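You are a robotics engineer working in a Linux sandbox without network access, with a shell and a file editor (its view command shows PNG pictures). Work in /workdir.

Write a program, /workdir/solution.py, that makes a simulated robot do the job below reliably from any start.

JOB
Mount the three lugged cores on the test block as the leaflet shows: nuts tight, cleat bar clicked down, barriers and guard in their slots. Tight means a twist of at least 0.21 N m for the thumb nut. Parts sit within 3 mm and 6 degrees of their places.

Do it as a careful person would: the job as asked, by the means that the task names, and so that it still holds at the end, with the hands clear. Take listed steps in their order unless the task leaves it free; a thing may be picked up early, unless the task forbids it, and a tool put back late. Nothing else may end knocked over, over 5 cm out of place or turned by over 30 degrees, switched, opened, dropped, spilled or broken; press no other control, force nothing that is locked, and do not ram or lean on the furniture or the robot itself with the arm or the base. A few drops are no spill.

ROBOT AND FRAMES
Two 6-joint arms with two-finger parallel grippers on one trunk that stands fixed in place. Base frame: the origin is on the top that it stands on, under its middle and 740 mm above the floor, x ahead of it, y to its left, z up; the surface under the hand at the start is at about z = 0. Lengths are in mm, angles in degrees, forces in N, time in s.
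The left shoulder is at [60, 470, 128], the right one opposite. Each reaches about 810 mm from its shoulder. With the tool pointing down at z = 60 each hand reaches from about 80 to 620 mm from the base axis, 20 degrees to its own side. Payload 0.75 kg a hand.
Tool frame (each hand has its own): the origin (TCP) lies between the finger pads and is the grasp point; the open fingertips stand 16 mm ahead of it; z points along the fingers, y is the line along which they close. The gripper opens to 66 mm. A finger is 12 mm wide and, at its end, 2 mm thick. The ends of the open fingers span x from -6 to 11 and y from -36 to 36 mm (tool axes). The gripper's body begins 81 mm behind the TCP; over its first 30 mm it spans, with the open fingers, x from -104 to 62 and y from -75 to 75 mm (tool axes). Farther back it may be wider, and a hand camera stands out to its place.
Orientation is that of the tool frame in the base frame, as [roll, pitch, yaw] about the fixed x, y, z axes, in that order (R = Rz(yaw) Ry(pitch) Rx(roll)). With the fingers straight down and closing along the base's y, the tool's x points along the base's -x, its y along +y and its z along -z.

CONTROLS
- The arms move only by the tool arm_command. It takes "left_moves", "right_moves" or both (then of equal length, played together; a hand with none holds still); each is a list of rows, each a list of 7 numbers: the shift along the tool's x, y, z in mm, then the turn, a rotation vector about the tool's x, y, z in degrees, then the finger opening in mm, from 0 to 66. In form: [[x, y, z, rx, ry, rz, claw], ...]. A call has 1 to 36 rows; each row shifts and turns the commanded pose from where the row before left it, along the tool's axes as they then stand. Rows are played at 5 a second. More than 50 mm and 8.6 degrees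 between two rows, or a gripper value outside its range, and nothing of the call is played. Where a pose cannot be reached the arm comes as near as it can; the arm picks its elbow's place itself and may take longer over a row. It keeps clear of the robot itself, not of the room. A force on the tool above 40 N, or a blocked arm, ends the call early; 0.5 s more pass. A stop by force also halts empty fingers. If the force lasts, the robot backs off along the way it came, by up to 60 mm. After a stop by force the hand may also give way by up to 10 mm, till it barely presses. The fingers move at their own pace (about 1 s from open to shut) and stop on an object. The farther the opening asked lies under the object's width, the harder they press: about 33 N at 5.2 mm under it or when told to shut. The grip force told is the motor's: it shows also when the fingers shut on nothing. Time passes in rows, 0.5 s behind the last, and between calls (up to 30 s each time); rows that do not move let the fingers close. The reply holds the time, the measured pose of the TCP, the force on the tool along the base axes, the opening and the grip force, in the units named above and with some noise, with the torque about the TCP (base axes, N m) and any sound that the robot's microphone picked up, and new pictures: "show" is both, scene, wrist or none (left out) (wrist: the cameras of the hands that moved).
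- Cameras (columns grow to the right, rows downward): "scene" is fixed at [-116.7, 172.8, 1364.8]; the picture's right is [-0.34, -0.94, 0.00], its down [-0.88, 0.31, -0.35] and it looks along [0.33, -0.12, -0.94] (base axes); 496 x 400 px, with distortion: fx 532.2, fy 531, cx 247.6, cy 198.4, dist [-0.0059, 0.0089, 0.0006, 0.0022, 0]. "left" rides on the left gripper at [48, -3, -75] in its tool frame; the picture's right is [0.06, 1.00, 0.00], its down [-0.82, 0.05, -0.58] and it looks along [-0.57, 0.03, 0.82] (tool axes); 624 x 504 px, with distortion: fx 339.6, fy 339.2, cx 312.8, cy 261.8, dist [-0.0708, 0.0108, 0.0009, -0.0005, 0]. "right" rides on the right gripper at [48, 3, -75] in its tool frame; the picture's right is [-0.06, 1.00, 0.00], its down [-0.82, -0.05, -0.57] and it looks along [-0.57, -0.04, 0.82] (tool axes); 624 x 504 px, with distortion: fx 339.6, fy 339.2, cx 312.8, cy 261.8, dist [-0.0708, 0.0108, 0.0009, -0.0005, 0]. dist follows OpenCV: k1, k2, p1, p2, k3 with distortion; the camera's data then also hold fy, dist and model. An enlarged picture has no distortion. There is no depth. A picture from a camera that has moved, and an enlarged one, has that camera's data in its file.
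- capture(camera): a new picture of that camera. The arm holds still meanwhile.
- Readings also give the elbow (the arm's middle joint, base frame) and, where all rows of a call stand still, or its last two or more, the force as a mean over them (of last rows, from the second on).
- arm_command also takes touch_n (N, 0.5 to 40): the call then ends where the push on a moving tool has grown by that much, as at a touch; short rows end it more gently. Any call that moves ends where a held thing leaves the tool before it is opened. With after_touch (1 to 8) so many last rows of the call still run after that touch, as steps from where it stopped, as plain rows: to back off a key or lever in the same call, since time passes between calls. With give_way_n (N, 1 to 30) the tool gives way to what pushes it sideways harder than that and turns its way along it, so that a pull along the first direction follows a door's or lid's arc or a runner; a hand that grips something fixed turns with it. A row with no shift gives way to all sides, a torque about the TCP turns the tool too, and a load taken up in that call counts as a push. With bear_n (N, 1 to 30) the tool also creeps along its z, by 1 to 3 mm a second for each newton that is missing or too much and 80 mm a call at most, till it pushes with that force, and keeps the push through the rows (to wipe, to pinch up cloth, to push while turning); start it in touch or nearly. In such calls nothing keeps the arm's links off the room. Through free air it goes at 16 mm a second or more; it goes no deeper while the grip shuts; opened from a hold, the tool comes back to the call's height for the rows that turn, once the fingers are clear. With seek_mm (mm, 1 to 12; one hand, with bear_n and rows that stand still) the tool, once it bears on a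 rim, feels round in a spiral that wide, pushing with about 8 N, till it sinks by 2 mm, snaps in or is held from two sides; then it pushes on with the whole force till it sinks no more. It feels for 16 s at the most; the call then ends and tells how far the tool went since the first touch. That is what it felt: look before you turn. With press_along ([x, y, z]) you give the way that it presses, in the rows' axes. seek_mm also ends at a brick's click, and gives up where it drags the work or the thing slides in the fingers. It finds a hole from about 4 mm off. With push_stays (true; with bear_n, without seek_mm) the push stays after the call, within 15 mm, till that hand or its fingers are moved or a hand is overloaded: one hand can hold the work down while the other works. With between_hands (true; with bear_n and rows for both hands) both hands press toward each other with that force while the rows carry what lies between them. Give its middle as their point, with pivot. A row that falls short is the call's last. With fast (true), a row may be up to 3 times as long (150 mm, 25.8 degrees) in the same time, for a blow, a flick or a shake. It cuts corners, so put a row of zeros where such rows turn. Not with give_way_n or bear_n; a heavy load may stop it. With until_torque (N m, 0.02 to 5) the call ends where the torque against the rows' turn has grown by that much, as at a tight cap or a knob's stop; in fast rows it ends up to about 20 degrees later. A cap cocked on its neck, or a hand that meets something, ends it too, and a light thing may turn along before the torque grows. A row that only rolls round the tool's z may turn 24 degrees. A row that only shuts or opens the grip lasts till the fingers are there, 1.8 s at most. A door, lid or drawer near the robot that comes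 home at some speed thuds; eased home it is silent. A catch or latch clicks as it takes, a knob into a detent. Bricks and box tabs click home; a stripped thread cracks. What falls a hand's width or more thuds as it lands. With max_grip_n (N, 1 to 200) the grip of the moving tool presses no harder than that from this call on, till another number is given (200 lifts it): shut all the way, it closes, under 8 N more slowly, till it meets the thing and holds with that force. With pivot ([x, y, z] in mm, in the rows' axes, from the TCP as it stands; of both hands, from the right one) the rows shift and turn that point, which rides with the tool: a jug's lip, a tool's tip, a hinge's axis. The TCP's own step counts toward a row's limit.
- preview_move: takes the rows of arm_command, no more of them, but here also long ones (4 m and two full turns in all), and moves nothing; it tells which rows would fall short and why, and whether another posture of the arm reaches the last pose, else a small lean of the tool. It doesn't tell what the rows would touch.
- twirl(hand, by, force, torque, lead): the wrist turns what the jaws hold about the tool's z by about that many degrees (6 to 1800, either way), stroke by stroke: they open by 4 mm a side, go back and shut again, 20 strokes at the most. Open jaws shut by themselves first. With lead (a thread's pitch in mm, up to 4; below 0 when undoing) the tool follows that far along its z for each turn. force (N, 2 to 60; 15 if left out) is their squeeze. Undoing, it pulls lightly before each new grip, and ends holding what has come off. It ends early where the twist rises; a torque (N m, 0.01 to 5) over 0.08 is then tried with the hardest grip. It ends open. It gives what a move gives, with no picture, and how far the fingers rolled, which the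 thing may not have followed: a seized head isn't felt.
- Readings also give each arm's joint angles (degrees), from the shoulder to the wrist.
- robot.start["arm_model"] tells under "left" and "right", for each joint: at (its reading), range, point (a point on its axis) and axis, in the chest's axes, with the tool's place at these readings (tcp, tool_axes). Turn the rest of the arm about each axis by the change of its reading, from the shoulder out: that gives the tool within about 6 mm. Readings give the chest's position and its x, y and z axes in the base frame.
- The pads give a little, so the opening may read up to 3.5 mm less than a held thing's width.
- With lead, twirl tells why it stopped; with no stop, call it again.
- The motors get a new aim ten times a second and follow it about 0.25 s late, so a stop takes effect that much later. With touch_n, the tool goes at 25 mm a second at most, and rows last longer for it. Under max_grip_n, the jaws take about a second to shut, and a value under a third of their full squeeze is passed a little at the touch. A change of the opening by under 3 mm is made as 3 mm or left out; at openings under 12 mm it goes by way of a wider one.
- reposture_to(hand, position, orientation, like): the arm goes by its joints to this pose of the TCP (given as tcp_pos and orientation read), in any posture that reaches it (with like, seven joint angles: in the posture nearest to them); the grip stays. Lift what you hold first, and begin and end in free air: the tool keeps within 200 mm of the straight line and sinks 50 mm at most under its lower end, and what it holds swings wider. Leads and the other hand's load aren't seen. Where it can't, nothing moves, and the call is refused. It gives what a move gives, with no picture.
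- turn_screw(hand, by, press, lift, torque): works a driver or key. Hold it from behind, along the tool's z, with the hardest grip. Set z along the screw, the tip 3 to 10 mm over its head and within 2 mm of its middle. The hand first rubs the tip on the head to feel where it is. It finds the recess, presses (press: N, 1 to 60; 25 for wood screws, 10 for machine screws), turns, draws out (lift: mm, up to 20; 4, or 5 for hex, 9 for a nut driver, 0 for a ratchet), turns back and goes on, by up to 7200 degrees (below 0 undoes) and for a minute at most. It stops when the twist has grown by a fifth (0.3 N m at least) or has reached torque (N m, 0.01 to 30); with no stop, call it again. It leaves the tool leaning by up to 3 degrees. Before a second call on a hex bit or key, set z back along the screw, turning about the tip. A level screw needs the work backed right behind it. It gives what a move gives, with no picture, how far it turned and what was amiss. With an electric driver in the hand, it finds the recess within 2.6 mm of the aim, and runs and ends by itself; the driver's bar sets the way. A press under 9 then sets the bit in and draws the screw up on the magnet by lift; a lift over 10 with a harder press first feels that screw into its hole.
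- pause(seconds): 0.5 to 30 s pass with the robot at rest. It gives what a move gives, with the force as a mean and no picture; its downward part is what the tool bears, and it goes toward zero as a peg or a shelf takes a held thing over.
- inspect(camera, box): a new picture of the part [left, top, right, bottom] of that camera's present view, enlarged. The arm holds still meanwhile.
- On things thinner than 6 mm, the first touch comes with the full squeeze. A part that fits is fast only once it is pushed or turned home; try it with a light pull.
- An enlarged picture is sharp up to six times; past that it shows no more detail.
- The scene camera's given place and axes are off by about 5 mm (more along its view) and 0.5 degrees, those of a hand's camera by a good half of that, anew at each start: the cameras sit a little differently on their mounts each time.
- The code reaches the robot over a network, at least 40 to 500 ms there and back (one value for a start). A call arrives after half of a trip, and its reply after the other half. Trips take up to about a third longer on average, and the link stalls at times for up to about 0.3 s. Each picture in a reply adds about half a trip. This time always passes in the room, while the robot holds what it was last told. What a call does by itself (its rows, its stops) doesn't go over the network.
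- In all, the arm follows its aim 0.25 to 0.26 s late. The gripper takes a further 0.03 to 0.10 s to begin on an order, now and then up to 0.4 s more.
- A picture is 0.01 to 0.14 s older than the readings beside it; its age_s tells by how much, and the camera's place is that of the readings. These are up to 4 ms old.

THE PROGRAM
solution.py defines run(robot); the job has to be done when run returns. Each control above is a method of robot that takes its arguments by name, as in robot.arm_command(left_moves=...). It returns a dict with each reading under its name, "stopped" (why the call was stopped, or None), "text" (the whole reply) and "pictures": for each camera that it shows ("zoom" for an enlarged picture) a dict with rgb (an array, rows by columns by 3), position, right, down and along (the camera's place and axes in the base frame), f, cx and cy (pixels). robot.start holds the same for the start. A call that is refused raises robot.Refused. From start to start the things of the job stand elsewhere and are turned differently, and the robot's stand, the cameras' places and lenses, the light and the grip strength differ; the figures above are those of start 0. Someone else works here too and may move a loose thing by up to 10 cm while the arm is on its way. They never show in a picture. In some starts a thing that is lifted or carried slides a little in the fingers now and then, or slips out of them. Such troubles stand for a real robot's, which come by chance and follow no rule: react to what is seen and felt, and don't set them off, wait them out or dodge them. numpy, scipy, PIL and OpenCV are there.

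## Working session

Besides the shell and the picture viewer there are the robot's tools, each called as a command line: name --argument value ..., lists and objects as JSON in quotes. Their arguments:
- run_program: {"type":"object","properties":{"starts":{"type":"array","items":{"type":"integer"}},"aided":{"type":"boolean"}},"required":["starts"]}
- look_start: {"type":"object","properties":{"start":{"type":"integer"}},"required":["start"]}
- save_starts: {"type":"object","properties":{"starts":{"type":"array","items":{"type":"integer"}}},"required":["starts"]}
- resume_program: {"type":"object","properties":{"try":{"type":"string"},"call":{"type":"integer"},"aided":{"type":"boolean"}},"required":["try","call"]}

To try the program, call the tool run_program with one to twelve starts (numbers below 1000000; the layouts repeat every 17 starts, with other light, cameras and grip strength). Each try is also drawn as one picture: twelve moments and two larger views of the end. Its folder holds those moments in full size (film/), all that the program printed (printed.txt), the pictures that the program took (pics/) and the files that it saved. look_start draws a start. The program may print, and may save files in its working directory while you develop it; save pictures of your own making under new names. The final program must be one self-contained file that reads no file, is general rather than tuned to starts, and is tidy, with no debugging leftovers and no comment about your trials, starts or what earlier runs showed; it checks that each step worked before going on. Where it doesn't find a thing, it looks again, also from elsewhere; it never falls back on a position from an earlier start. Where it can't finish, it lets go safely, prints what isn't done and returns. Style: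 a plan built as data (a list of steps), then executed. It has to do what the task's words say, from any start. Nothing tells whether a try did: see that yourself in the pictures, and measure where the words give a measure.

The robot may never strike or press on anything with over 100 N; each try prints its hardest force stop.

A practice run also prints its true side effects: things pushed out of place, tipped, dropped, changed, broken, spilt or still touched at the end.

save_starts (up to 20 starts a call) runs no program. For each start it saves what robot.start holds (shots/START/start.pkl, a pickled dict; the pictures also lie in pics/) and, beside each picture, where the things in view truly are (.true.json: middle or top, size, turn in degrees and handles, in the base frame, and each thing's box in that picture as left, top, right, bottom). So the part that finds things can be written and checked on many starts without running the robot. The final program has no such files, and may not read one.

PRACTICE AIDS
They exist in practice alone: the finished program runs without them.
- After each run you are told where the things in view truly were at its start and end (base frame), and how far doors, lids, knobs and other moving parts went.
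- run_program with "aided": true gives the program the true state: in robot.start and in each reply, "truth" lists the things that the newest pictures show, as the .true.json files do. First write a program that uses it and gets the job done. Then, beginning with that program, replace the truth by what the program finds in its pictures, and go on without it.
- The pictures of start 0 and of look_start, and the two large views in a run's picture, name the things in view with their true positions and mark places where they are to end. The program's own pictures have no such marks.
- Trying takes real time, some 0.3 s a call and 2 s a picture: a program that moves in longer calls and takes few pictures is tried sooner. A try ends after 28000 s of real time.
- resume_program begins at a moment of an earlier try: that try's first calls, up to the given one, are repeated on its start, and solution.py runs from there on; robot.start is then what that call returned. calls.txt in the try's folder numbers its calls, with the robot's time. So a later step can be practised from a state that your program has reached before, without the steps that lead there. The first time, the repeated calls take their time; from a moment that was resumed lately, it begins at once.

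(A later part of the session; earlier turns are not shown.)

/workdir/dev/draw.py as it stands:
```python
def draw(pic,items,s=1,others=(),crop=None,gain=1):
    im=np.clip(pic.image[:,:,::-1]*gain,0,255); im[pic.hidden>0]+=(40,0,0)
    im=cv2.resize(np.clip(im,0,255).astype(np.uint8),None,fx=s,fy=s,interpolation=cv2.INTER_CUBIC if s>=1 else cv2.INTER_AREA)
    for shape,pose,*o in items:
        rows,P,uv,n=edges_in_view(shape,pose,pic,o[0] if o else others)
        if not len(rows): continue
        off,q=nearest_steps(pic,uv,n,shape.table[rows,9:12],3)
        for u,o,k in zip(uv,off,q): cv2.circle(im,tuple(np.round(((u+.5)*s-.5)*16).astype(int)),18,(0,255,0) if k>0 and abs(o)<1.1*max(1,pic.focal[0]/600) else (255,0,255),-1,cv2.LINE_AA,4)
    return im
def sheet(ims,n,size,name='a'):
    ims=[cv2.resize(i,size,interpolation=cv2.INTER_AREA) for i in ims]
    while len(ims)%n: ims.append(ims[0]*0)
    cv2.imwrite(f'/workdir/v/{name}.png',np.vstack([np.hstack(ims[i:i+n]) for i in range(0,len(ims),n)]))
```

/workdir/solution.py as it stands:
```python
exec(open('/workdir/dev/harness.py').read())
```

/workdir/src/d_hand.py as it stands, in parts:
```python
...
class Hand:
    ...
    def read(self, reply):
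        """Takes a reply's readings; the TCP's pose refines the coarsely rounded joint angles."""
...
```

```bash
cd /workdir; cat src/h_bench.py src/i_routes.py
```

```text
# ---------------------------------------------------------------------------------------- bench

def views_of(point, pitches, rolls=(0,)):
    """Ways to look down on a spot from all round, so that it lies at a point of the tool's frame."""
    return [Grasp(turn(2, yaw) @ DOWN @ turn(0, roll) @ turn(1, pitch) @ inverse(shift(*point)), OPEN,
                  (abs(pitch) + abs(roll)) / 30)
            for yaw, pitch, roll in grid(np.arange(0, 360, 30), pitches, rolls)]


PART_VIEWS = views_of((-45, 0, 140), (0, -18, 18, 36))
WIDE_VIEWS = views_of((-130, 0, 260), (0, -18, 18))
BLOCK_VIEWS = views_of((-65, 0, 180), (-14, 0, 14, 28), (-16, 0, 16))
SIDE_VIEWS = views_of((-65, 0, 190), (-32, -22, 56, 66))
ON_TABLE = sureness((5, 5, 1.2), (0.7, 0.7, 5))


class Bench:
    """What is known about the things on the table, and the looks and moves that find it out."""

    def __init__(self, robot):
        self.robot = robot
        self.hands = [Hand(robot, side) for side in ("left", "right")]
        self.block = self.leaflet = None
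        self.scene_error = np.eye(4)
        self.parts = [Part(kind) for kind in KINDS for _ in range(kind.count)]
        self.surveyed = False

    def things(self, *without):
        """Shapes and poses of what is known to be on the table."""
        things = [(BLOCK, self.block), (LEAFLET, self.leaflet)]
        things += [(part.kind.shape, part.pose) for part in self.parts if part not in without]
        return [(shape, pose) for shape, pose in things if pose is not None]

    def obstacles(self, *without, also=()):
        bodies = [(np.eye(4), STAND)] + [(pose, shape.bulk) for shape, pose in self.things(*without)]
        if not self.surveyed:
            bodies.append((np.eye(4), np.array([[(*TABLE_LOW, 0), (*TABLE_HIGH, 95)]])))
        return solids([*bodies, *also])

    # Moving about

    def other(self, hand):
        return self.hands[hand is self.hands[0]]

    def move(self, hand, tool):
        goal = hand.joints_for(tool)
        if goal is None:
            raise Trouble(f"the {hand.side} arm can't reach that far")
        other = self.other(hand)
        obstacles = self.obstacles(also=other.bodies(other.joints, other.width))
        if not hand.follow(find_way(hand, goal, obstacles)):
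            raise Trouble(f"the {hand.side} arm was stopped on its way")

    def park(self, hand):
        rest = shift(270, 490 * hand.sign, 270) @ DOWN
        if gap(hand.tool, rest)[0] > 40:
            self.move(hand, rest)

    def travel(self, hand, tool):
        self.park(self.other(hand))
        self.move(hand, tool)

    def view(self, point, views=PART_VIEWS):
        """A hand camera's picture of a point on the table, by the hand that gets there best."""
        obstacles, options = self.obstacles(), []
        for hand, view in itertools.product(self.hands, views):
            reach = rate_reach(hand, view, shift(*point), obstacles, 0)
            if reach.cost < np.inf and not hand.held:
                way = np.linalg.norm(hand.joints_for(reach.tool) - hand.joints) / 400
                options.append((view.cost + reach.cost + way, hand, reach.tool))
        if not options:
            return None
        _, hand, tool = min(options, key=lambda option: option[0])
        hand.opening = OPEN
        self.travel(hand, tool)
        return hand.look()

    def view_beside(self, holder, point):
        """The other hand's picture of what a hand holds, seen along its pinch as nearly as can be."""
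        hand, bodies = self.other(holder), holder.bodies(holder.joints, holder.width)
        obstacles, options = self.obstacles(also=bodies), []
        for view in SIDE_VIEWS:
            tool = shift(*point) @ view.pose
            joints = hand.joints_for(tool)
            if joints is not None and hand.leeway(joints) > 4 and room_at(hand, joints, obstacles) > 30:
                sight = unit(point - (tool @ hand.eye)[:3, 3])
                near = unit(point - hand.shoulder) @ sight
                options.append((abs(sight @ holder.tool[:3, 1]) + 0.5 * near, tool))
        if not options:
            return None
        hand.opening = OPEN
        self.move(hand, max(options, key=lambda option: option[0])[1])
        picture = hand.look()
        self.park(hand)
        for pose, boxes in bodies:
            picture.hide(apply(pose, corners_of(boxes)))
        return picture

    def overview(self):
        """The scene camera's picture, with the arms out of the way and masked."""
        for hand in self.hands:
            self.park(hand)
        picture = Picture(self.robot.capture(camera="scene")["pictures"]["scene"])
        picture.pose = self.scene_error @ picture.pose
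        picture.hide(corners_of(STAND))
        for hand in self.hands:
            for pose, boxes in hand.bodies(hand.joints, hand.width):
                picture.hide(apply(pose, corners_of(boxes)))
        picture.table = picture.table_colour()
        return picture

    # The block

    def prepare(self):
        """Finds the leaflet and the block, and calibrates both arms and all cameras on the block."""
        scene, yaws = self.overview(), np.arange(0, 360, 4)
        score, leaflet = find_shape(LEAFLET, scene, (-400, -500), (850, 500), 8, yaws)[0]
        self.leaflet = leaflet if score > 0.6 else None
        for _, block in find_shape(BLOCK, scene, (80, -400), (560, 400), 6, yaws, count=3):
            if self.calibrate(block):
                self.scene_error = shift(*(self.block - block)[:3, 3])
                self.leaflet = None if self.leaflet is None else self.scene_error @ leaflet
                return
        raise Trouble("the test block wasn't found")

    def calibrate(self, block):
        calibration = Calibration(self.hands, block)
        for hand in self.hands:
            picture = Picture(self.robot.start["pictures"][hand.side])
            picture.pose = hand.eye
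            fingers = fingers_shape(self.robot.start[f"{hand.side}_grip_width"])
            fit = fit_shape(fingers, [picture], np.eye(4), sureness(2.5, 0.25), (28, 20, 12, 6, 3, 2))
            if fit.share > 0.6:
                calibration.add(hand, picture, fit, of_block=False)
        for hand in self.hands:
            tried, good = [], 0
            while good < 6 and len(tried) < 3 + 2 * good:
                self.travel(hand, self.next_block_view(hand, calibration.block, tried))
                tried.append(hand.joints)
                picture = hand.look()
                fit = self.sight_block(picture, calibration.block)
                if fit.share > 0.5 and fit.met > 90:
                    calibration.add(hand, picture, fit)
                    calibration.solve()
                    good += 1
            if good < 4:
                return False
        self.block = calibration.block
        return True

    def next_block_view(self, hand, block, tried):
        """The easiest view of the block at first, then the one that differs most from those tried."""
        obstacles, options = self.obstacles(), []
        for view in BLOCK_VIEWS:
            tool = block @ shift(z=20) @ view.pose
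            joints = hand.joints_for(tool)
            if joints is None or hand.leeway(joints) < 5 or abs(joints[5]) > 130:
                continue
            if room_at(hand, joints, obstacles) > 35:
                novelty = [np.linalg.norm((joints - other) * (2, 2, 2, 1, 1, 0.5)) for other in tried]
                options.append((min(novelty, default=-view.cost - abs(joints[5]) / 200), tool))
        if not options:
            raise Trouble(f"the {hand.side} arm can't get a view of the block")
        return max(options, key=lambda option: option[0])[1]

    @staticmethod
    def sight_block(picture, guess):
        """Fits the block to a hand camera's picture, which may be some centimetres off."""
        middle, yaws = guess[:2, 3], yaw_of(guess) + np.arange(-12, 13, 3)
        starts = guess, find_shape(BLOCK, picture, middle - 60, middle + 60, 4, yaws)[0][1]
        fits = [fit_shape(BLOCK, [picture], start, sureness(20, 5), reaches) for start in starts
                for reaches in ((20, 14, 10, 7, 5, 3, 2), (10, 7, 5, 3, 2))]
        return max(fits, key=lambda fit: fit.met)

    def block_in(self, picture, *others):
        """The block's pose as a hand camera sees it from there, which cancels the arm's own errors."""
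        fit = fit_shape(BLOCK, [picture], self.block, sureness(0.8, 0.2), (6, 4, 3, 2), [*self.things()[1:], *others])
        return fit.pose if fit.share > 0.45 and fit.met > 12 else self.block

    # The parts

    def slots(self):
        """The poses that a barrier has in the slots of the holder and of the block."""
        stands = [(part.pose, (-HOLDER_SLOT, HOLDER_SLOT), 0) for part in self.parts if part.kind is HOLDER]
        stands.append((self.block, (-INNER_SLOT, INNER_SLOT, -OUTER_SLOT, OUTER_SLOT), STUD_Y))
        return [pose @ shift(x, y, SLOT_FLOOR) for pose, xs, y in stands if pose is not None for x in xs]

    def movable(self):
        """The loose parts that may be put elsewhere on the table."""
        return [part for part in self.parts
                if part.pose is not None and not part.mounted and part.kind not in (HOLDER, BARRIER)]

    def is_taken(self, pose, part, kind):
        """Whether another part of that kind is known to be there."""
        return any(other is not part and other.kind is kind and other.pose is not None
                   and gap(other.pose, pose)[0] < 22 for other in self.parts)

    def spot(self, part, picture, guess, radius=30):
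        """The part's pose in a hand camera's picture, or None if it isn't near the guess."""
        kind, middle, starts = part.kind, guess[:2, 3], [guess]
        if kind is not BARRIER:
            found = find_shape(kind.shape, picture, middle - radius, middle + radius, 3, kind.yaws, count=2)
            starts += [pose @ alike for score, pose in found if score > 0.3 for alike in (np.eye(4), *kind.lookalikes)]
        fits = [fit_shape(kind.shape, [picture], start, ON_TABLE, (10, 6, 4, 3, 2), self.things(part))
                for start in starts if not self.is_taken(start, part, kind)]
        best = max(filter(kind.accepts, fits), key=lambda fit: fit.met * fit.share, default=None)
        return best and best.pose

    def find(self, part, guesses):
        """Looks closely at one guess after another, until one turns out to be the part."""
        for guess in guesses:
            picture = None if self.is_taken(guess, part, part.kind) else self.view(guess[:3, 3] + (0, 0, 10))
            pose = picture and self.spot(part, picture, guess)
            if pose is not None and gap(pose, guess)[0] > 30:
                picture = self.view(pose[:3, 3] + (0, 0, 10))
                pose = picture and self.spot(part, picture, pose)
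            if pose is not None:
                part.pose = pose
                return
        part.pose = None

    def search(self, picture):
        """Follows up what looks like the missing parts in a wide picture, clear of all else first."""
        if self.leaflet is not None:
            picture.hide(apply(self.leaflet, corners_of(LEAFLET.bulk)))
        for kind in KINDS:
            missing = [part for part in self.parts if part.kind is kind and part.pose is None]
            if missing:
                guesses = iter(self.slots() if kind is BARRIER else self.hunt(kind, picture))
                for part in missing:
                    self.find(part, guesses)

    def hunt(self, kind, picture):
        """Likely poses of a kind of part; those that lie on other known things come last."""
        found = find_shape(kind.shape, picture, TABLE_LOW, TABLE_HIGH, 4, kind.yaws, count=4 * kind.count + 2)
        others = solids([(pose, shape.bulk) for shape, pose in self.things() if shape is not LEAFLET])
        ranked = [(score - 0.3 * (clearance(solids([(pose, kind.shape.boxes)]), others) < -2), pose)
                  for score, pose in found if score > kind.least_score]
        return [pose for _, pose in sorted(ranked, key=lambda item: -item[0])]

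    def take_stock(self, needed):
        """Finds the parts that are missing or no longer where they were."""
        scene = self.overview()
        for part in self.parts:
            if not part.mounted and part.pose is not None and (part.doubtful or not still_there(part, scene)):
                self.find(part, [part.pose])
            part.doubtful = False
        self.search(scene)
        for point in SWEEP:
            if all(part.pose is not None for part in self.parts if part.kind is needed or not self.surveyed):
                break
            picture = self.view(point, WIDE_VIEWS)
            if picture:
                self.search(picture)
        self.surveyed = True


def still_there(part, scene):
    """Whether the scene picture shows a loose part where it was, or doesn't show that place."""
    middle, yaws = part.pose[:2, 3], yaw_of(part.pose) + np.array([-6, 0, 6])
    scores, shown = paint_scores(part.kind.shape, scene, middle - 12, middle + 12, 3, yaws, part.pose[2, 3])
    return shown.min() < 0.7 or scores.max() > 0.7 * part.kind.least_score


SWEEP = [(x, side * y, 0) for side in (1, -1)
         for x, y in ((380, 560), (520, 330), (280, 330), (100, 220), (200, 0), (470, 80))]


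# --------------------------------------------------------------------------------------- routes

RELAY_COST = 1.6


@dataclass
class Leg:
    """One carry of a part by one hand."""
    hand: Hand
    grasp: Grasp
    pick: Reach
    drop: Reach
    last: bool = True

    @property
    def cost(self):
        return self.pick.cost + self.drop.cost


def resting(pose):
    """A pose that was measured as about flat on the table, put exactly so."""
    return level(*pose[:2, 3], 0, yaw_of(pose)) if abs(pose[2, 3]) < 4 and tilt_of(pose) < 3 else pose


def reaches_at(part, place, holds, obstacles):
    """For each hand and grasp that can get at the part at a place, how it does so."""
    rated = {(hand, grasp): best_reach(hand, part.kind, grasp, place, obstacles, LIFT) for hand, grasp in holds}
    for hold, reach in rated.items():
        reach.cost += (hold[1].cost + part.failed_holds.count(hold)) / 2
    return {hold: reach for hold, reach in rated.items() if reach.cost < np.inf}


def least_cost(reaches):
    return min((reach.cost for reach in reaches.values()), default=np.inf)


def likeliest(reaches, count=5):
    """The best few holds of each hand."""
    ranked = sorted(reaches, key=lambda hold: reaches[hold].cost)
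    return [hold for i, hold in enumerate(ranked) if sum(other[0] is hold[0] for other in ranked[:i]) < count]


def cheapest(picks, drops):
    return min((Leg(*hold, picks[hold], drops[hold]) for hold in picks if hold in drops),
               key=lambda leg: leg.cost, default=None)


def free_places(bench, part, obstacles):
    """Costs and places for putting a part down for a while: a barrier in a slot, all else on the table."""
    if part.kind is BARRIER:
        return [(0, slot) for slot in bench.slots() if not bench.is_taken(slot, None, BARRIER)]
    bulk, yaws, places = part.kind.shape.outer_box, np.arange(0, part.kind.period, 30), []
    for x, y, yaw in grid(np.arange(130, 470, 40), np.arange(-520, 521, 40), yaws):
        place = level(x, y, 0, yaw)
        if np.all(abs(apply(place, corners_of(bulk))[..., :2]) < (485, 560)):
            room = clearance(solids([(place, bulk)]), obstacles, 90)
            if room > 12:
                crowded = ramp(room, 25 + 0.6 * bulk[..., 2].max(), 12)
                places.append((gap(place, part.pose)[0] / 1000 + 1.5 * crowded, place))
    return sorted(places, key=lambda item: item[0])


def next_leg(bench, part, place, keep_clear=()):
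    """The first carry on the best route to a place, or with no place given, to any free one."""
    obstacles, holds = bench.obstacles(part), list(itertools.product(bench.hands, part.kind.grasps))
    picks = reaches_at(part, resting(part.pose), holds, obstacles)
    drops = {} if place is None else reaches_at(part, place, [h for h in holds if h[1].cost < ROUGH], obstacles)
    best = cheapest(picks, drops)
    least, firsts, seconds = best.cost if best else np.inf, likeliest(picks), likeliest(drops)
    bound = sum(min((reach.cost + grasp.cost / 2 for (_, grasp), reach in reaches.items()), default=np.inf)
                for reaches in ([picks] if place is None else [picks, drops]))
    if least <= bound + RELAY_COST + 0.3:
        firsts = []
    taken = bench.obstacles(part, also=[(bench.block, WORK_ROOM), *keep_clear])
    for rest, spot in free_places(bench, part, taken) if firsts else ():
        rest += RELAY_COST
        if least <= bound + rest + 0.3:
            break
        if place is not None:
            second = cheapest(reaches_at(part, spot, seconds, obstacles), drops)
            rest += second.cost if second else np.inf
        first = cheapest(picks, reaches_at(part, spot, firsts, obstacles)) if rest < least else None
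        if first and first.cost + rest < least:
            best, least, first.last = first, first.cost + rest, place is None
    if best is None:
        raise Trouble(f"neither hand can bring the {part.kind.name} there", patience=2)
    return best


def in_the_way_of(bench, part):
    """A loose part that lies too close for the fingers to get at this one well, if there is any."""
    holds = list(itertools.product(bench.hands, part.kind.grasps))
    near = [other for other in bench.movable() if other is not part and gap(other.pose, part.pose)[0] < 230]
    costs = {other: least_cost(reaches_at(part, resting(part.pose), holds, bench.obstacles(part, other)))
             + (other is not None) * (RELAY_COST - 0.8) for other in (None, *near)}
    return min(costs, key=costs.get)
```

```bash
cd /workdir; cat src/j_handling.py src/j_tighten.py src/k_job.py
```

```text
# ------------------------------------------------------------------------------------- handling

JUST_GRIPPED = sureness((0.8, 0.5, 0.6), (1.2, 2, 1.2))
SLID = sureness((10, 0.6, 10), (2, 25, 2))
FROM_ASIDE = sureness((2.5, 1.2, 1.2), (0.5, 6, 0.5))
SLIDES = [shift(x, 0, z + 10) @ turn(1, pitch) @ shift(z=-10)
          for x, z, pitch in grid((-9, -4, 0, 4, 9), (0, 5), (-30, -18, -8, 0, 8, 18, 30))]


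def misplacement(kind, pose, place):
    """By how many mm the part's middle, and by how many degrees the part, is off a place."""
    pose = kind.nearest_turn(pose, place)
    return np.linalg.norm(apply(pose, kind.middle) - apply(place, kind.middle)), gap(pose, place)[1]


class Carry:
    """Takes a part along one leg of its route.

    The hand's own camera follows how the part sits in the fingers. Where that isn't enough, the
    other hand's camera measures the part against the block, and the difference is kept as a bias.
    """

    def __init__(self, bench, part, leg):
        self.bench, self.part, self.kind = bench, part, part.kind
        self.leg, self.hand, self.grasp = leg, leg.hand, leg.grasp
        self.place = self.on_block = None
        self.bias = np.eye(4)

    def run(self):
        try:
            self.pick_up()
            self.set_down(self.leg.drop.place)
        except Trouble:
            self.part.failed_holds.append((self.hand, self.grasp))
            self.put_back()
            raise
        finally:
            self.let_go()

    @property
    def hold(self):
        return self.hand.held[1] @ self.bias

    @property
    def pose(self):
        return self.hand.tool @ self.hold

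    @property
    def height(self):
        return self.hand.tool[2, 3] - self.tool_at(0)[2, 3]

    # Picking up

    def pick_up(self):
        hand, place, clear = self.hand, self.leg.pick.place, self.kind.clear
        hand.opening = OPEN
        self.bench.travel(hand, shift(z=LIFT) @ place @ self.grasp.pose)
        place = self.sight_part(place, (12, 8, 5, 3, 2))
        hand.glide(shift(z=clear + 8) @ place @ self.grasp.pose)
        place = self.sight_part(place, (6, 4, 3, 2))
        hand.opening = self.leg.pick.opening
        hand.glide(shift(z=clear) @ place @ self.grasp.pose, 5)
        hand.settle(shift(z=clear) @ place @ self.grasp.pose, within=0.7, degrees=1.5)
        if not hand.lower_to((place @ self.grasp.pose)[2, 3]):
            raise Trouble(f"the fingers met something on the way to the {self.kind.name}")
        hand.grip(0)
        if not -4.5 < hand.width - self.grasp.width < 2.5 or hand.width < 1.2:
            self.part.doubtful = True
            raise Trouble(f"the fingers didn't close on the {self.kind.name}")
        hold = inverse(hand.tool) @ place
        hold[1, 3] = inverse(self.grasp.pose)[1, 3]
        hand.held, self.part.pose = (self.part, hold), None
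        if not (hand.rise(self.kind.entry + 4, 4) and hand.rise(LIFT - self.kind.entry - 4)):
            raise Trouble(f"the {self.kind.name} didn't come up")
        self.sight_hold(hand.look(), fresh=True)

    def sight_part(self, place, reaches):
        """Where the part lies, as seen from just above; if it has moved, the route is given up."""
        part, picture = self.part, self.hand.look()
        fit = fit_shape(self.kind.shape, [picture], place, ON_TABLE, reaches, self.bench.things(part))
        if fit.share < 0.8 * self.kind.least_share or max(misplacement(self.kind, fit.pose, place)) > 9:
            part.doubtful = True
            raise Trouble(f"the {self.kind.name} is no longer where it was")
        part.pose = fit.pose
        seen = self.kind.nearest_turn(part.pose, place)
        return seen if tilt_of(seen) > 3 else level(*seen[:3, 3], yaw_of(seen))

    # Looking at what is held

    def sight_hold(self, picture, fresh=False):
        """Checks how the part sits in the fingers; once known, that changes only on clear evidence."""
        hand, hold = self.hand, self.hand.held[1]
        guess, others = hand.tool @ hold, self.bench.things(self.part)

        def fit_from(slide, sure, reaches):
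            return fit_shape(self.kind.shape, [picture], guess, seen_from(sure, inverse(hold)), reaches, others,
                             hand.tool @ slide @ hold)

        fit = fit_from(np.eye(4), JUST_GRIPPED, (12, 8, 5, 3, 2) if fresh else (4, 3, 2))
        if fit.share < self.kind.least_share:
            slid = max((fit_from(slide, SLID, (10, 6, 3, 2)) for slide in SLIDES), key=lambda fit: fit.met * fit.share)
            fit = slid if slid.share > fit.share + 0.15 else fit
        if fit.share < 0.4:
            raise Trouble(f"the {self.kind.name} isn't in the fingers as it should be")
        if fresh or fit.pixels_from(guess) > 0.8:
            hand.held = self.part, inverse(hand.tool) @ fit.pose

    def sight_both(self):
        """Measures the hold, and the place as this hand's camera sees it."""
        picture = self.hand.look()
        self.sight_hold(picture)
        if self.on_block is not None:
            self.place = self.bench.block_in(picture, (self.kind.shape, self.pose)) @ self.on_block

    def sight_from_aside(self):
        picture = self.bench.view_beside(self.hand, apply(self.pose, self.kind.middle))
        if picture is None:
            return
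        guess = self.pose
        if self.on_block is not None:
            block = self.bench.block_in(picture, (self.kind.shape, guess))
            guess = block @ self.on_block @ inverse(self.place) @ guess
        fit = fit_shape(self.kind.shape, [picture], guess, seen_from(FROM_ASIDE, inverse(self.hold)),
                        (14, 10, 6, 4, 3, 2), self.bench.things(self.part))
        if self.kind.accepts(fit):
            self.bias = self.bias @ inverse(guess) @ fit.pose

    # Putting down

    def tool_at(self, height):
        """The tool's pose that has the part so high above its place."""
        return shift(z=height) @ self.place @ inverse(self.hold)

    def set_down(self, place):
        hand, on_block = self.hand, inverse(self.bench.block) @ place
        self.place, self.on_block = place, on_block if np.all(abs(on_block[:2, 3]) < (130, 95)) else None
        entry = self.kind.entry if place[2, 3] > 5 else 0
        self.bench.travel(hand, self.tool_at(LIFT))
        self.sight_both()
        for attempt in range(6):
            hand.glide(self.tool_at(entry + 16), 5)
            self.sight_both()
            if entry and (self.kind is GUARD or self.kind is BARRIER and attempt):
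                self.sight_from_aside()
            if self.go_in(entry):
                return
            hand.back_off(entry + 22 - self.height)
        raise Trouble(f"the {self.kind.name} doesn't go into its place")

    def go_in(self, entry):
        """Lines the part up just above where it meets the block, and lowers it; tells if it is home."""
        hand = self.hand
        hand.glide(self.tool_at(entry + 7), 5)
        self.sight_both()
        hand.settle(self.tool_at(entry + 4.5), apply(self.hold, self.kind.lead), degrees=self.kind.yaw_play)
        if entry > 5:
            hand.sink(self.height - entry + 5)
            if self.height > entry - 2.5:
                hand.sink(3)
            if self.height > entry - 2:
                return False
        hand.lower_to(self.tool_at(-0.5)[2, 3])
        if self.kind is BAR and entry and not self.click_down():
            return False
        self.sight_both()
        mm, degrees = misplacement(self.kind, self.pose, self.place)
        return mm < 2.5 and degrees < 4

    def click_down(self):
        """Presses ever harder, until the catches are heard to take."""
        return any("snap" in self.hand.press(newtons)["text"] for newtons in (18, 22, 26, 30, 30))

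    def put_back(self):
        """Brings a part that is still held to where it came from, or else down onto what is under it."""
        try:
            if self.hand.held:
                self.set_down(self.leg.pick.place)
        except Trouble:
            if self.hand.held:
                self.part.doubtful = True
                self.hand.rise(-self.pose[2, 3], 3, touch_n=12)

    def let_go(self):
        hand = self.hand
        if hand.held:
            self.part.pose, hand.held = self.pose, None
        if hand.opening == 0:
            hand.grip(min(self.leg.pick.opening, self.leg.drop.opening))
        hand.back_off()


# ----------------------------------------------------------------------------------- tightening

THREAD_LEAD, THREAD_LENGTH = 1.25, 7.0
TIGHT, LEAST_TIGHT = 0.33, 0.25


class Tightening:
    """Runs a nut down its stud in strokes about the stud's axis, the fingers staying clear of the lug."""

    def __init__(self, bench, nut, seat):
        self.bench, self.nut, self.seat = bench, nut, seat
        self.height = float(np.clip((inverse(seat) @ nut.pose)[2, 3], 0, THREAD_LENGTH))
        self.frictions = []
        obstacles = bench.obstacles(nut, *(part for part in bench.parts if part.mounted))
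        options = itertools.product(bench.hands, NUT.grasps, range(0, 360, 15), (42, 30, 20))
        cost, self.hand, self.grasp, self.middle, self.sweep = min(
            ((self.rate(*option, obstacles), *option) for option in options), key=lambda rated: rated[0])
        if cost == np.inf:
            raise Trouble("neither hand can turn the nut", patience=2)

    def rate(self, hand, grasp, middle, sweep, obstacles):
        if abs(middle % 180 - 90) + sweep > 72:
            return np.inf
        reaches = [rate_reach(hand, grasp, self.seat @ turn(2, middle + angle), obstacles, LIFT)
                   for angle in (-sweep, 0, sweep)]
        cost = max(reach.cost for reach in reaches)
        if cost == np.inf or np.ptp([hand.joints_for(reach.tool)[5] for reach in reaches]) > 180:
            return np.inf
        return cost + 2 * grasp.cost + 20 / sweep + abs(middle % 180 - 90) / 100

    def tool_at(self, angle, above=0.0):
        return self.seat @ level(0, 0, self.height + above, self.middle + angle) @ self.grasp.pose

    def swing(self, start, end, opening, **options):
        """Sets the fingers, then swings the hand about the stud."""
        hand, count = self.hand, int(abs(end - start) / 8) + 2
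        path = [arm_joints(hand.shoulder, self.tool_at(angle)) for angle in np.linspace(start, end, count)[1:]]
        regrip, hand.opening = hand.opening != opening, opening
        return hand.follow(path, regrip, **options)

    def swing_back(self, start):
        if not self.swing(start, self.sweep, self.grasp.width + 9):
            raise Trouble("the hand was stopped beside the nut")
        self.frictions.append(-self.hand.twist)

    def run(self):
        hand = self.hand
        self.approach()
        try:
            for _ in range(int(1.5 * 180 * THREAD_LENGTH / THREAD_LEAD / self.sweep)):
                free = self.swing(self.sweep, -self.sweep, 0, until_torque=0.14)
                if abs(hand.width - self.grasp.width + 2) > 4:
                    raise Trouble("the nut isn't between the fingers")
                angle = wrap(yaw_of(inverse(self.tool_at(0) @ inverse(self.grasp.pose))
                                    @ hand.tool @ inverse(self.grasp.pose)))
                self.height = max(self.height - THREAD_LEAD * (self.sweep - angle) / 360, 0)
                self.swing_back(angle)
                if not free and self.draw_tight():
                    return
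            raise Trouble("the nut doesn't get tight")
        finally:
            hand.grip(self.grasp.width + 12)
            hand.back_off()
            self.nut.pose = self.seat @ shift(z=self.height)

    def approach(self):
        hand, on_block = self.hand, inverse(self.bench.block) @ self.seat
        hand.opening = OPEN
        self.bench.travel(hand, self.tool_at(self.sweep, LIFT))
        hand.glide(self.tool_at(self.sweep, 26))
        self.seat = self.bench.block_in(hand.look()) @ on_block
        hand.opening = self.grasp.width + 12
        hand.glide(self.tool_at(self.sweep, NUT.clear), 5)
        hand.settle(self.tool_at(self.sweep, NUT.clear), inverse(self.grasp.pose)[:3, 3], degrees=3)
        if not hand.lower_to(self.tool_at(self.sweep)[2, 3]):
            raise Trouble("the fingers met something on the way to the nut")

    def draw_tight(self):
        """Turns on in small steps and feels the twist, less the joint's own friction."""
        twists = [0.0]
        for angle in np.arange(self.sweep, -self.sweep, -2.5):
            self.swing(angle, angle - 2.5, 0)
            twists.append(self.hand.twist - np.median(self.frictions))
            if np.mean(twists[-2:]) > TIGHT:
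                return True
        if sorted(twists)[-3] > LEAST_TIGHT:
            return True
        self.swing_back(angle - 2.5)
        return False


# ------------------------------------------------------------------------------------------ job

@dataclass
class Step:
    """One of the leaflet's steps: a kind of part, its place on the block, and where it is let go."""
    name: str
    kind: Kind
    place: np.ndarray
    above: float = 0.0


PLAN = [*(Step(f"{paint} core on its stud", CORES[paint], shift(x, STUD_Y - LUG_HOLE, SEAT_Z))
          for paint, x in PHASES.items()),
        *(Step(f"thumb nut tight on the {paint} core", NUT, shift(x, STUD_Y, SEAT_Z + LUG_THICKNESS), THREAD_LENGTH)
          for paint, x in PHASES.items()),
        Step("cleat bar clicked down", BAR, shift(0, SADDLE_Y, SADDLE_TOP)),
        Step("barrier between red and yellow", BARRIER, shift(-INNER_SLOT, STUD_Y, SLOT_FLOOR)),
        Step("barrier between yellow and blue", BARRIER, shift(INNER_SLOT, STUD_Y, SLOT_FLOOR)),
        Step("guard in its slots", GUARD, shift(0, STUD_Y, SLOT_FLOOR))]
ATTEMPTS = 10


def bring(bench, part, place, keep_clear=()):
    """Carries a part to a place, if need be by way of another; returns the hand that did so last."""
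    for _ in range(3):
        leg = next_leg(bench, part, place, keep_clear)
        Carry(bench, part, leg).run()
        if leg.last:
            return leg.hand
    raise Trouble(f"the {part.kind.name} doesn't get to its place")


def make_room(bench, part):
    """Puts aside what stands over the block, or in the way of the fingers at the part."""
    room = solids([(bench.block, WORK_ROOM)])
    for other in bench.movable():
        if other is not part and clearance(solids([(other.pose, other.kind.shape.bulk)]), room) < -8:
            bring(bench, other, None)
    other = in_the_way_of(bench, part)
    if other:
        bring(bench, other, None, [(part.pose, part.kind.shape.bulk + [[-75], [75]])])


def mount(bench, step):
    """Takes a step from wherever things stand to its end, and checks the result."""
    bench.take_stock(step.kind)
    place = bench.block @ step.place
    parts = [part for part in bench.parts if part.kind is step.kind and part.pose is not None and not part.mounted]
    if not parts:
        raise Trouble(f"the {step.kind.name} wasn't found", patience=2)
    part = min(parts, key=lambda part: gap(part.pose, place)[0])
    if not is_near(part, place, step.above):
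        make_room(bench, part)
        hand = bring(bench, part, place @ shift(z=step.above))
        if step.above:
            check(bench, hand, part, step.place @ shift(z=step.above))
    else:
        hand = None
    if step.kind is NUT:
        tightening = Tightening(bench, part, place)
        tightening.run()
        hand = tightening.hand
    check(bench, hand, part, step.place)
    part.mounted = True


def is_near(part, place, above):
    off = inverse(place) @ part.pose
    return part.kind is NUT and np.hypot(*off[:2, 3]) < 2.5 and -2 < off[2, 3] < above + 2 and tilt_of(off) < 5


def check(bench, hand, part, on_block):
    """Looks at a part that the hand has just left, and measures how it sits on the block."""
    hand.grip(OPEN)
    picture = hand.look()
    block = bench.block_in(picture)
    fit = fit_shape(part.kind.shape, [picture], block @ inverse(bench.block) @ part.pose, sureness(1.2, 2),
                    (8, 5, 3, 2), bench.things(part))
    part.pose = bench.block @ inverse(block) @ fit.pose
    mm, degrees = misplacement(part.kind, fit.pose, block @ on_block)
    if fit.share < 0.45 or mm > 2.6 or degrees > 5:
        part.doubtful = True
        raise Trouble(f"the {part.kind.name} doesn't sit in its place")


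def carry_out(bench, step):
    """Tries a step until it is done, or until the same trouble has come up too often."""
    troubles = []
    while True:
        try:
            return mount(bench, step)
        except Trouble as trouble:
            troubles.append(str(trouble))
            if len(troubles) == ATTEMPTS or troubles.count(str(trouble)) == trouble.patience:
                raise


def run(robot):
    bench, left = Bench(robot), list(PLAN)
    try:
        bench.prepare()
        while left:
            carry_out(bench, left[0])
            left.pop(0)
    except (Trouble, robot.Refused) as trouble:
        print(f"Stopped: {trouble}. Not done: {'; '.join(step.name for step in left)}.")
    for hand in bench.hands:
        bench.park(hand)
```

```bash
cd /workdir; cat dev/harness.py; cat dev/sm.py; cat dev/core.py dev/off.py; cat dev/show.py; ls dev; ls runs | tail -30; du -sh runs; df -h /workdir | tail -1
```

```text
"""dev harness: logs, overlays, checkpoints"""
import glob,pickle,json,time,sys,os,traceback
for _f in sorted(glob.glob('/workdir/src/*.py')): exec(compile(open(_f).read(),_f,'exec'))
np.set_printoptions(precision=2,suppress=True,linewidth=170)
exec(open('/workdir/dev/draw.py').read())
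LOG=open('log.txt','w',buffering=1); os.makedirs('p',exist_ok=True)
class Rec:
    def __init__(s,robot): s._r=robot; s.start=robot.start; s.Refused=robot.Refused; s.n=0; s.t=0; s.truth=robot.start.get('truth'); s.npic=0
    def __getattr__(s,k):
        if k.startswith('__'): raise AttributeError(k)
        def f(**kw):
            r=getattr(s._r,k)(**kw); s.n+=1; s.t=r.get('time_s',s.t); s.truth=r.get('truth') or s.truth
            if k!='capture': CALLS.append((s.n,k,kw,{a:b for a,b in r.items() if a not in('pictures','truth')}))
            if k!='capture':
                side='left' if 'left_moves' in kw or kw.get('hand')=='left' else 'right'
                odd=[l for l in r['text'].split('\n') if not any(l.startswith(a) for a in ('time_s','left_','right_','chest')) and 'joints allow' not in l and 'stops so far' not in l]
                opt={a:b for a,b in kw.items() if not a.endswith('_moves') and a!='show'}
                if VERBOSE or odd and odd!=[''] or r.get('stopped'): log(f'  {k}',side,r.get(side+'_tcp_pos') if r.get('stopped') else '',opt or '',len(kw.get(side+'_moves',[])),'STOP '+str(r['stopped']) if r.get('stopped') else '',' | '.join(odd)[:400],'F',r.get(side+'_ft_force'),'T',r.get(side+'_torque'),'w',r.get(side+'_grip_width'))
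            return r
        return f
VERBOSE=False; CALLS=[]
REC=None
def log(*a): print(f'[{REC.n} {REC.t:.0f}]',*a,file=LOG)
def P(T): 
    return 'None' if T is None else '(%.1f %.1f %.1f | %.1f t%.1f)'%(*T[:3,3],yaw_of(T),tilt_of(T))
def TW(t): return '('+' '.join('%.1f'%x for x in t)+')'
def name_of(shape):
    for k in KINDS:
        if k.shape is shape: return k.name
    return 'block' if shape is BLOCK else 'fingers'
FITS=[]; LASTFIT=[None]
_fit_shape=fit_shape
def fit_shape(shape,pictures,guess,prior,reaches=(8,5,3,2),others=(),start=None):
    f=_fit_shape(shape,pictures,guess,prior,reaches,others,start)
    pic=pictures[-1]; LASTFIT[0]=f
    if not hasattr(pic,'n'): pic.n=REC.n
    FITS.append((pic.n,name_of(shape),guess,f.pose,f.seen,f.met,[(name_of(s) if s is not LEAFLET else None,p) for s,p in others]))
    return f
_picture=Hand.picture
def picture(self,data):
    p=_picture(self,data); p.n=REC.n; os.makedirs('p',exist_ok=True)
    pickle.dump(dict(jpg=cv2.imencode('.png',np.asarray(data['rgb'],np.uint8))[1],data={k:v for k,v in data.items() if k!='rgb'},pose=p.pose,hidden=cv2.imencode('.png',p.hidden)[1],table=p.table,tool=self.tool,side=self.side,width=self.width,truth=REC.truth),open(f'p/{p.n}.pkl','wb'))
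    return p
Hand.picture=picture
def wrap_log(cls,name,after=None,before=None):
    old=getattr(cls,name)
    def f(*a,**k):
        if before: before(*a,**k)
        try: r=old(*a,**k)
        except Trouble as e:
            if not getattr(e,'logged',0): log('TROUBLE in',name,':',e); e.logged=1
            raise
        if after: after(r,*a,**k)
        return r
    setattr(cls,name,f)
def start(robot):
    global REC
    REC=Rec(robot); return REC
def finish(): pickle.dump(FITS,open('fits.pkl','wb'))
wrap_log(Calibration,'add',lambda r,c,h,p,f,of_block=True: log('cal',h.side,f.met,f.seen,TW(between(c.block,f.pose)) if of_block else TW(to_twist(f.pose))))
wrap_log(Bench,'calibrate',lambda r,b,g: log('calibrated',r,P(b.block),'from',P(g),*[TW(h.offsets) for h in b.hands]))
wrap_log(Bench,'spot',lambda r,b,part,p,g,radius=30: log('spot',part.kind.name,P(g),'->',P(r),[(f[5],f[4]) for f in FITS if f[0]==p.n and f[1]==part.kind.name]))
def _sv(p,b):
    p.n=REC.n; pickle.dump((p.image.astype(np.uint8),{k:v for k,v in p.__dict__.items() if k!='image'},b.block,b.leaflet,REC.truth),open(f'p/s{p.n}.pkl','wb'))
wrap_log(Bench,'overview',_sv)
wrap_log(Bench,'move')
wrap_log(Carry,'pick_up',before=lambda c: log('PICK',c.kind.name,c.hand.side,'grasp',TW(to_twist(c.grasp.pose)),'cost %.1f %.1f'%(c.leg.pick.cost,c.leg.drop.cost),'open',c.leg.pick.opening,c.leg.drop.opening,P(c.leg.pick.place),'->',P(c.leg.drop.place),'' if c.leg.last else 'RELAY'))
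wrap_log(Carry,'sight_part',lambda r,c,place,reaches: log(' part',TW(between(place,FITS[-1][3])),FITS[-1][5],FITS[-1][4]))
def _hl(r,c,p,**k):
    fs=[f for f in FITS[-80:] if f[0]==p.n and f[1]==c.kind.name]; b=max(fs,key=lambda f:f[5]**2/max(f[4],1)); log(' hold',TW(to_twist(c.hand.held[1]@c.grasp.pose)),fs[0][5],fs[0][4],*(('slid',b[5],b[4]) if len(fs)>1 else ()),'w',c.hand.width)
wrap_log(Carry,'sight_hold',_hl)
wrap_log(Carry,'sight_both',lambda r,c: log('   block',TW(between(c.bench.block,FITS[-1][3])) if c.on_block is not None else '',FITS[-1][5],FITS[-1][4],'part off',TW(between(c.place,c.pose))))
wrap_log(Carry,'sight_from_aside',lambda r,c: log(' ASIDE bias',TW(to_twist(c.bias)),FITS[-1][1],FITS[-1][5],FITS[-1][4],'block',TW(between(c.bench.block,FITS[-2][3])),FITS[-2][5],FITS[-2][4],'pic',FITS[-1][0]))
wrap_log(Carry,'go_in',lambda r,c,e: log(' GO_IN',r,TW(between(c.place,c.pose)),'F',c.hand.reply[c.hand.side+'_ft_force']))
N0=[0]
wrap_log(Hand,'settle',before=lambda *a,**k: N0.__setitem__(0,REC.n),after=lambda r,h,pose,point=NONE,**k: log(' settled',REC.n-N0[0],'el %.0f'%h.joints[2],TW(apply(h.tool,point)-apply(pose,point)),TW(between(pose,h.tool)[3:])))
wrap_log(Hand,'lower_to',lambda r,h,z,**k: log(' lowered %.1f'%(h.tool[2,3]-z),r,'F',h.reply[h.side+'_ft_force']))
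def save_state(b,name):
    hs=b.hands; rb=b.robot
    st=dict(hands=[{k:v for k,v in h.__dict__.items() if k not in('robot','held','reply')} for h in hs],held=[h.held and (b.parts.index(h.held[0]),h.held[1]) for h in hs],bench={k:v for k,v in b.__dict__.items() if k not in('robot','hands','parts')},parts=[{k:v for k,v in p.__dict__.items() if k not in('kind','failed_holds')} for p in b.parts],n=REC.n)
    pickle.dump(st,open(f'state_{name}.pkl','wb')); log('STATE',name)
def load_state(robot,path):
    st=pickle.load(open(glob.glob('/workdir/runs/'+path)[0],'rb')); b=Bench.__new__(Bench); b.__dict__.update(st['bench']); b.robot=robot; b.hands=[]
    b.parts=[Part(k) for k in KINDS for _ in range(k.count)]
    for p,d in zip(b.parts,st['parts']): p.__dict__.update(d); p.failed_holds=[]
    for d,held in zip(st['hands'],st['held']):
        h=Hand.__new__(Hand); h.__dict__.update(d); h.robot=robot; h.held=held and (b.parts[held[0]],held[1]); b.hands.append(h)
    REC.n=st['n']; return b
MOVES=[]
_follow=Hand.follow
def follow(self,path,*a,**o):
    q0,s0=self.joints,self.drag; r=_follow(self,path,*a,**o)
    if len(path): MOVES.append((REC.n,self.side,q0,s0,np.array(path),self.joints,self.drag,r,sys._getframe(1).f_code.co_name,sys._getframe(2).f_code.co_name,self.reply[self.side+'_ft_force']))
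    return r
Hand.follow=follow
def finish(): pickle.dump(FITS,open('fits.pkl','wb')); pickle.dump(MOVES,open('moves.pkl','wb')); pickle.dump(({a:b for a,b in REC.start.items() if a not in('pictures','truth')},CALLS),open('calls.pkl','wb'))
def wrap_fn(name,after=None,before=None):
    old=globals()[name]
    def f(*a,**k):
        if before: before(*a,**k)
        try: r=old(*a,**k)
        except Trouble as e:
            if not getattr(e,'logged',0): log('TROUBLE in',name,':',e); e.logged=1
            raise
        if after: after(r,*a,**k)
        return r
    globals()[name]=f
wrap_fn('mount',before=lambda b,step: log('STEP',step.name))
wrap_fn('carry_out',before=lambda b,step: save_state(b,str([s is step for s in PLAN].index(True))))
wrap_fn('check',lambda r,b,h,part,ob: log(' CHECK',part.kind.name,TW(between(b.block@ob,part.kind.nearest_turn(part.pose,b.block@ob))),FITS[-1][5],FITS[-1][4]))
wrap_log(Tightening,'run',before=lambda t: log('TIGHTEN',t.hand.side,TW(to_twist(t.grasp.pose)),t.middle,t.sweep,'h %.1f'%t.height))
TWISTS=[]
wrap_log(Tightening,'swing',lambda r,t,a,b,o,**k: TWISTS.append('%.2f'%t.hand.twist) if o==0 else None)
wrap_log(Tightening,'draw_tight',lambda r,t: (log(' tight',r,'h %.1f fr %.2f'%(t.height,np.median(t.frictions)),*TWISTS),TWISTS.clear()),before=lambda t: TWISTS.append('|'))
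wrap_log(Hand,'press',lambda r,h,n,**k: log(' pressed',n,P(h.tool),h.reply[h.side+'_ft_force']))
_run=run
def run(robot,state=None):
    global PLAN
    robot=start(robot)
    try:
        if state:
            b=load_state(robot,state)
            for step in PLAN[int(state.split('_')[-1][:-4]):]: carry_out(b,step)
        else: _run(robot)
    except Trouble as e: log('END',e)
    except Exception: log(traceback.format_exc()); raise
    finally: log('FINISHED'); finish()
"""sm.py RUN : one line per step"""
import sys,glob,re
for d in sorted(glob.glob(f'/workdir/runs/{sys.argv[1].replace("_","*_start")}'+('' if '_' in sys.argv[1] else '_start*')),key=lambda s:int(s.split('start')[-1])):
    out=[];cur=''
    for l in open(d+'/log.txt'):
        n,t=re.match(r'\[(\d+) (\d+)\]',l).groups() if l[0]=='[' else ('','')
        b=l.split(']',1)[-1].strip()
        if b.startswith('STEP'):
            nm=b.split()[1] if 'nut' not in b else 'nut'; out.append(f'|{nm[:4]}@{n}')
        elif b.startswith('PICK'): out.append(('L' if ' left ' in b else 'R')+('r' if 'RELAY' in b else ''))
        elif b.startswith('GO_IN'): out[-1]+='+' if 'True' in b else '-'
        elif b.startswith('TIGHTEN'): out.append('T')
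        elif b.startswith('TROUBLE'): out.append(f'<{n}:'+b.split(':',1)[1].strip()[:44]+'>')
        elif b.startswith('CHECK'):
            v=[float(x) for x in re.search(r'\((.*?)\)',b).group(1).split()]
            if 'nut' not in b and (max(map(abs,v[:3]))>1.9 or max(map(abs,v[3:]))>2.5): out.append('chk'+re.search(r'\(.*?\)',b).group(0))
        elif 'STOP' in b and 'until_torque' not in b: out.append(f'[STOP{n}]')
        elif 'heard' in b and 'snap' not in b: out.append(f'[{n} '+b[b.index('heard'):][:20]+']')
        elif b.startswith('Traceback'): out.append('CRASH')
    print(d.split('/')[-1],' '.join(out)[:int(sys.argv[2]) if len(sys.argv)>2 else 900])
import glob,pickle,json,time,sys
for _f in sorted(glob.glob('/workdir/src/*.py')): exec(compile(open(_f).read(),_f,'exec'))
np.set_printoptions(precision=2,suppress=True,linewidth=170)
exec(open('/workdir/dev/draw.py').read())
"""offline bench from a state file"""
exec(open('/workdir/dev/core.py').read())
def P(T): return 'None' if T is None else '(%.0f %.0f %.0f | %.0f t%.0f)'%(*T[:3,3],yaw_of(T),tilt_of(T))
def TW(t): return '('+' '.join('%.1f'%x for x in t)+')'
def load(path):
    st=pickle.load(open(glob.glob('/workdir/runs/'+path)[0],'rb')); b=Bench.__new__(Bench); b.__dict__.update(st['bench']); b.robot=None; b.hands=[]
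    b.parts=[Part(k) for k in KINDS for _ in range(k.count)]
    for p,d in zip(b.parts,st['parts']): p.__dict__.update(d); p.failed_holds=[]
    for d,held in zip(st['hands'],st['held']):
        h=Hand.__new__(Hand); h.__dict__.update(d); h.robot=None; h.held=held and (b.parts[held[0]],held[1]); b.hands.append(h)
    return b
def why(hand,grasp,place,obstacles,lift=None):
    lift=LIFT if lift is None else lift
    tool=place@grasp.pose
    ps=[arm_joints(hand.shoulder,shift(z=h)@tool) for h in (0,lift)]
    if any(j is None for j in ps): return 'far'
    for k,j in enumerate(ps):
        if hand.leeway(j)<0:
            r=(j-hand.offsets)*(hand.sign,1,1,1,1,1); lw=np.minimum(r-JOINT_RANGE[0],JOINT_RANGE[1]-r)
            return 'joint%d@%d'%(lw.argmin(),k)
    if height_over_table(tool,grasp.width)<1: return 'table'
    op=min(grasp.width+8,OPEN); arms=[hand.bodies(j,op) for j in ps]
    if min(clearance(solids(a[2:]),obstacles) for a in arms)<=0: return 'obst'
    if min(clearance(solids(a[4:]),solids(a[:2]))-22 for a in arms)<=0: return 'self'
    if height_over_table(tool,op)<=.5: return 'table2'
    return 'ok'
from core import *
SH={k.name:k.shape for k in KINDS}; SH['block']=BLOCK
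def load(run,n):
    d=pickle.load(open(f'{run}/p/{n}.pkl','rb')); p=Picture({**d['data'],'rgb':cv2.imdecode(d['jpg'],1)},d['table']); p.pose=d['pose']; p.hidden=cv2.imdecode(d['hidden'],0); p.d=d; return p
def rundir(r): return sorted(glob.glob(f'/workdir/runs/{r}'.replace('_','*_start')))[-1] if '_' in r else r
if __name__=='__main__':
    # show.py 014_0 52 54 ... [raw] [crop=x0,y0,x1,y1] [n=3]
    import os; os.system('rm -f /workdir/v/a.png'); ims=[]; opt=dict(a.split('=') for a in sys.argv if '=' in a)
    for a in sys.argv[1:]:
        if '=' in a: continue
        if '_' in a: run=rundir(a); F=pickle.load(open(run+'/fits.pkl','rb')); continue
        p=load(run,int(a)); best={}
        for f in F:
            if f[0]==int(a) and f[1] in SH and (f[1] not in best or f[5]>=best[f[1]][5]): best[f[1]]=f
        s=float(opt.get('s',1)); im=draw(p,[] if 'raw' in opt else [(SH[f[1]],f[3],[(SH[o],T) for o,T in f[6] if o in SH]) for f in best.values()],s,gain=float(opt.get('gain',1.2)))
        if 'crop' in opt: x0,y0,x1,y1=[int(int(v)*s) for v in opt['crop'].split(',')]; im=im[y0:y1,x0:x1].copy()
        cv2.putText(im,a+' '+' '.join(f'{f[5]}/{f[4]}' for f in best.values()),(4,16),0,.5,(0,255,255),1); ims.append(im)
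    n=int(opt.get('n',min(3,len(ims)))); z=float(opt.get('z',1)); sheet(ims,n,(int(ims[0].shape[1]*z),int(ims[0].shape[0]*z)))
Ts.pkl
__pycache__
an1.py
an2.py
an3.py
ba.py
ba1.py
ba2.py
ba3.py
ba4.py
base.py
blk.py
blocks.pkl
blocks.py
cal19.pkl
cal2.pkl
cal2.py
cal4.pkl
core.py
draw.py
edge.py
fing.pkl
fing_g.pkl
g.pkl
harness.py
kin.py
lg.sh
log5.pkl
mv.py
nut3.py
nut4.py
off.py
parts.pkl
parts2.pkl
plan.py
rec.py
rg.sh
sag.py
sag2.py
show.py
slides.py
sm.py
st1.py
st2.py
st3.py
sub.py
t1.py
t10.py
t11.py
t12.py
t2.py
t3.py
t4.py
t5.py
t6.py
t7.py
t8.py
t9.py
vis.py
022_start1
022_start8
023_start1
023_start8
024_start8
025_start8
026_start8
027_start8
028_start8
029_start8
030_start8
031_start8
032_start8
033_start1
033_start2
033_start5
033_start8
034_start0
034_start10
034_start11
034_start3
034_start4
034_start6
034_start7
034_start9
035_start9
036_start20
036_start23
036_start27
036_start33
4.1G	runs
/dev/vda        252G  5.7G   76G   7% /
```

```bash
cd /workdir; cat > dev/build.py <<'EOF'
"""build.py [dev]: writes solution.py"""
import glob,sys
if 'dev' in sys.argv:
    open('/workdir/solution.py','w').write("exec(open('/workdir/dev/harness.py').read())\n")
else:
    text='\n\n\n'.join(open(f).read().strip('\n') for f in sorted(glob.glob('/workdir/src/*.py')))+'\n'
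    text='\n'.join(l.rstrip() for l in text.split('\n'))
    while '\n\n\n\n' in text: text=text.replace('\n\n\n\n','\n\n\n')
    open('/workdir/solution.py','w').write(text); compile(text,'solution.py','exec'); print(len(text.split('\n')),'lines')
EOF
python3 dev/build.py; ls start0/pics; ls shots | head -30; cat dev/blk.py | head -40
```

```text
1900 lines
000_left.json
000_left.png
000_right.json
000_right.png
000_scene.json
000_scene.png
0
1
10
11
12
13
14
15
16
2
3
4
5
6
7
8
9
from edge import *
import ba1
from ba1 import fingers
G=dict(ba1.G0); G.update(zt=12.55,px=130,py=94.95,pz=9.7,ch=14.15,sy=45,sw=6.3,sl=39.2,sz=26,iw=4.1,il=37.15,ty=45,dr=11.8,dz=31.7,tr=2.85,tz=45.5,ay=-60,ah=9.1,az=50.35,ny=-60,nx=37.5,nr=2.5,nz=61.2,a1=12.1,a2=62.9,a3=87.1,a4=102.7)
BLOCK=ba1.block(G)
def grads(p,s):
    im=cv2.GaussianBlur(image(p),(0,0),s); l=im.mean(2,keepdims=True)+30
    return np.concatenate([cv2.Sobel(im,-1,1,0)/l,cv2.Sobel(im,-1,0,1)/l],2)*s/8
def coarse(shape,p,T,rng=48,rots=np.arange(-6,6.1,2),step=3):
    Gd=grads(p,2.5); H,W=Gd.shape[:2]; best=(-1,None)
    idx,P,uv,n=sample(shape,p,T); k=slice(None,None,2); P=P[k]; F=-np.c_[n[k,:1]*shape.c[idx[k]],n[k,1:]*shape.c[idx[k]]].astype(np.float32)
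    a=np.arange(-rng,rng+1,step)/340; rv=np.array([(x,y,z) for x in a for y in a for z in np.radians(rots)]); R=Rot.from_rotvec(rv).as_matrix()
    u=proj(p,np.einsum('kij,nj->kni',R,app(T,P))); u=np.round(u).astype(int)
    v=np.clip(np.einsum('knc,nc->kn',Gd[np.clip(u[...,1],0,H-1),np.clip(u[...,0],0,W-1)],F),-.15,.15).sum(1)
    return se3(np.r_[0,0,0,rv[v.argmax()]])@T
```

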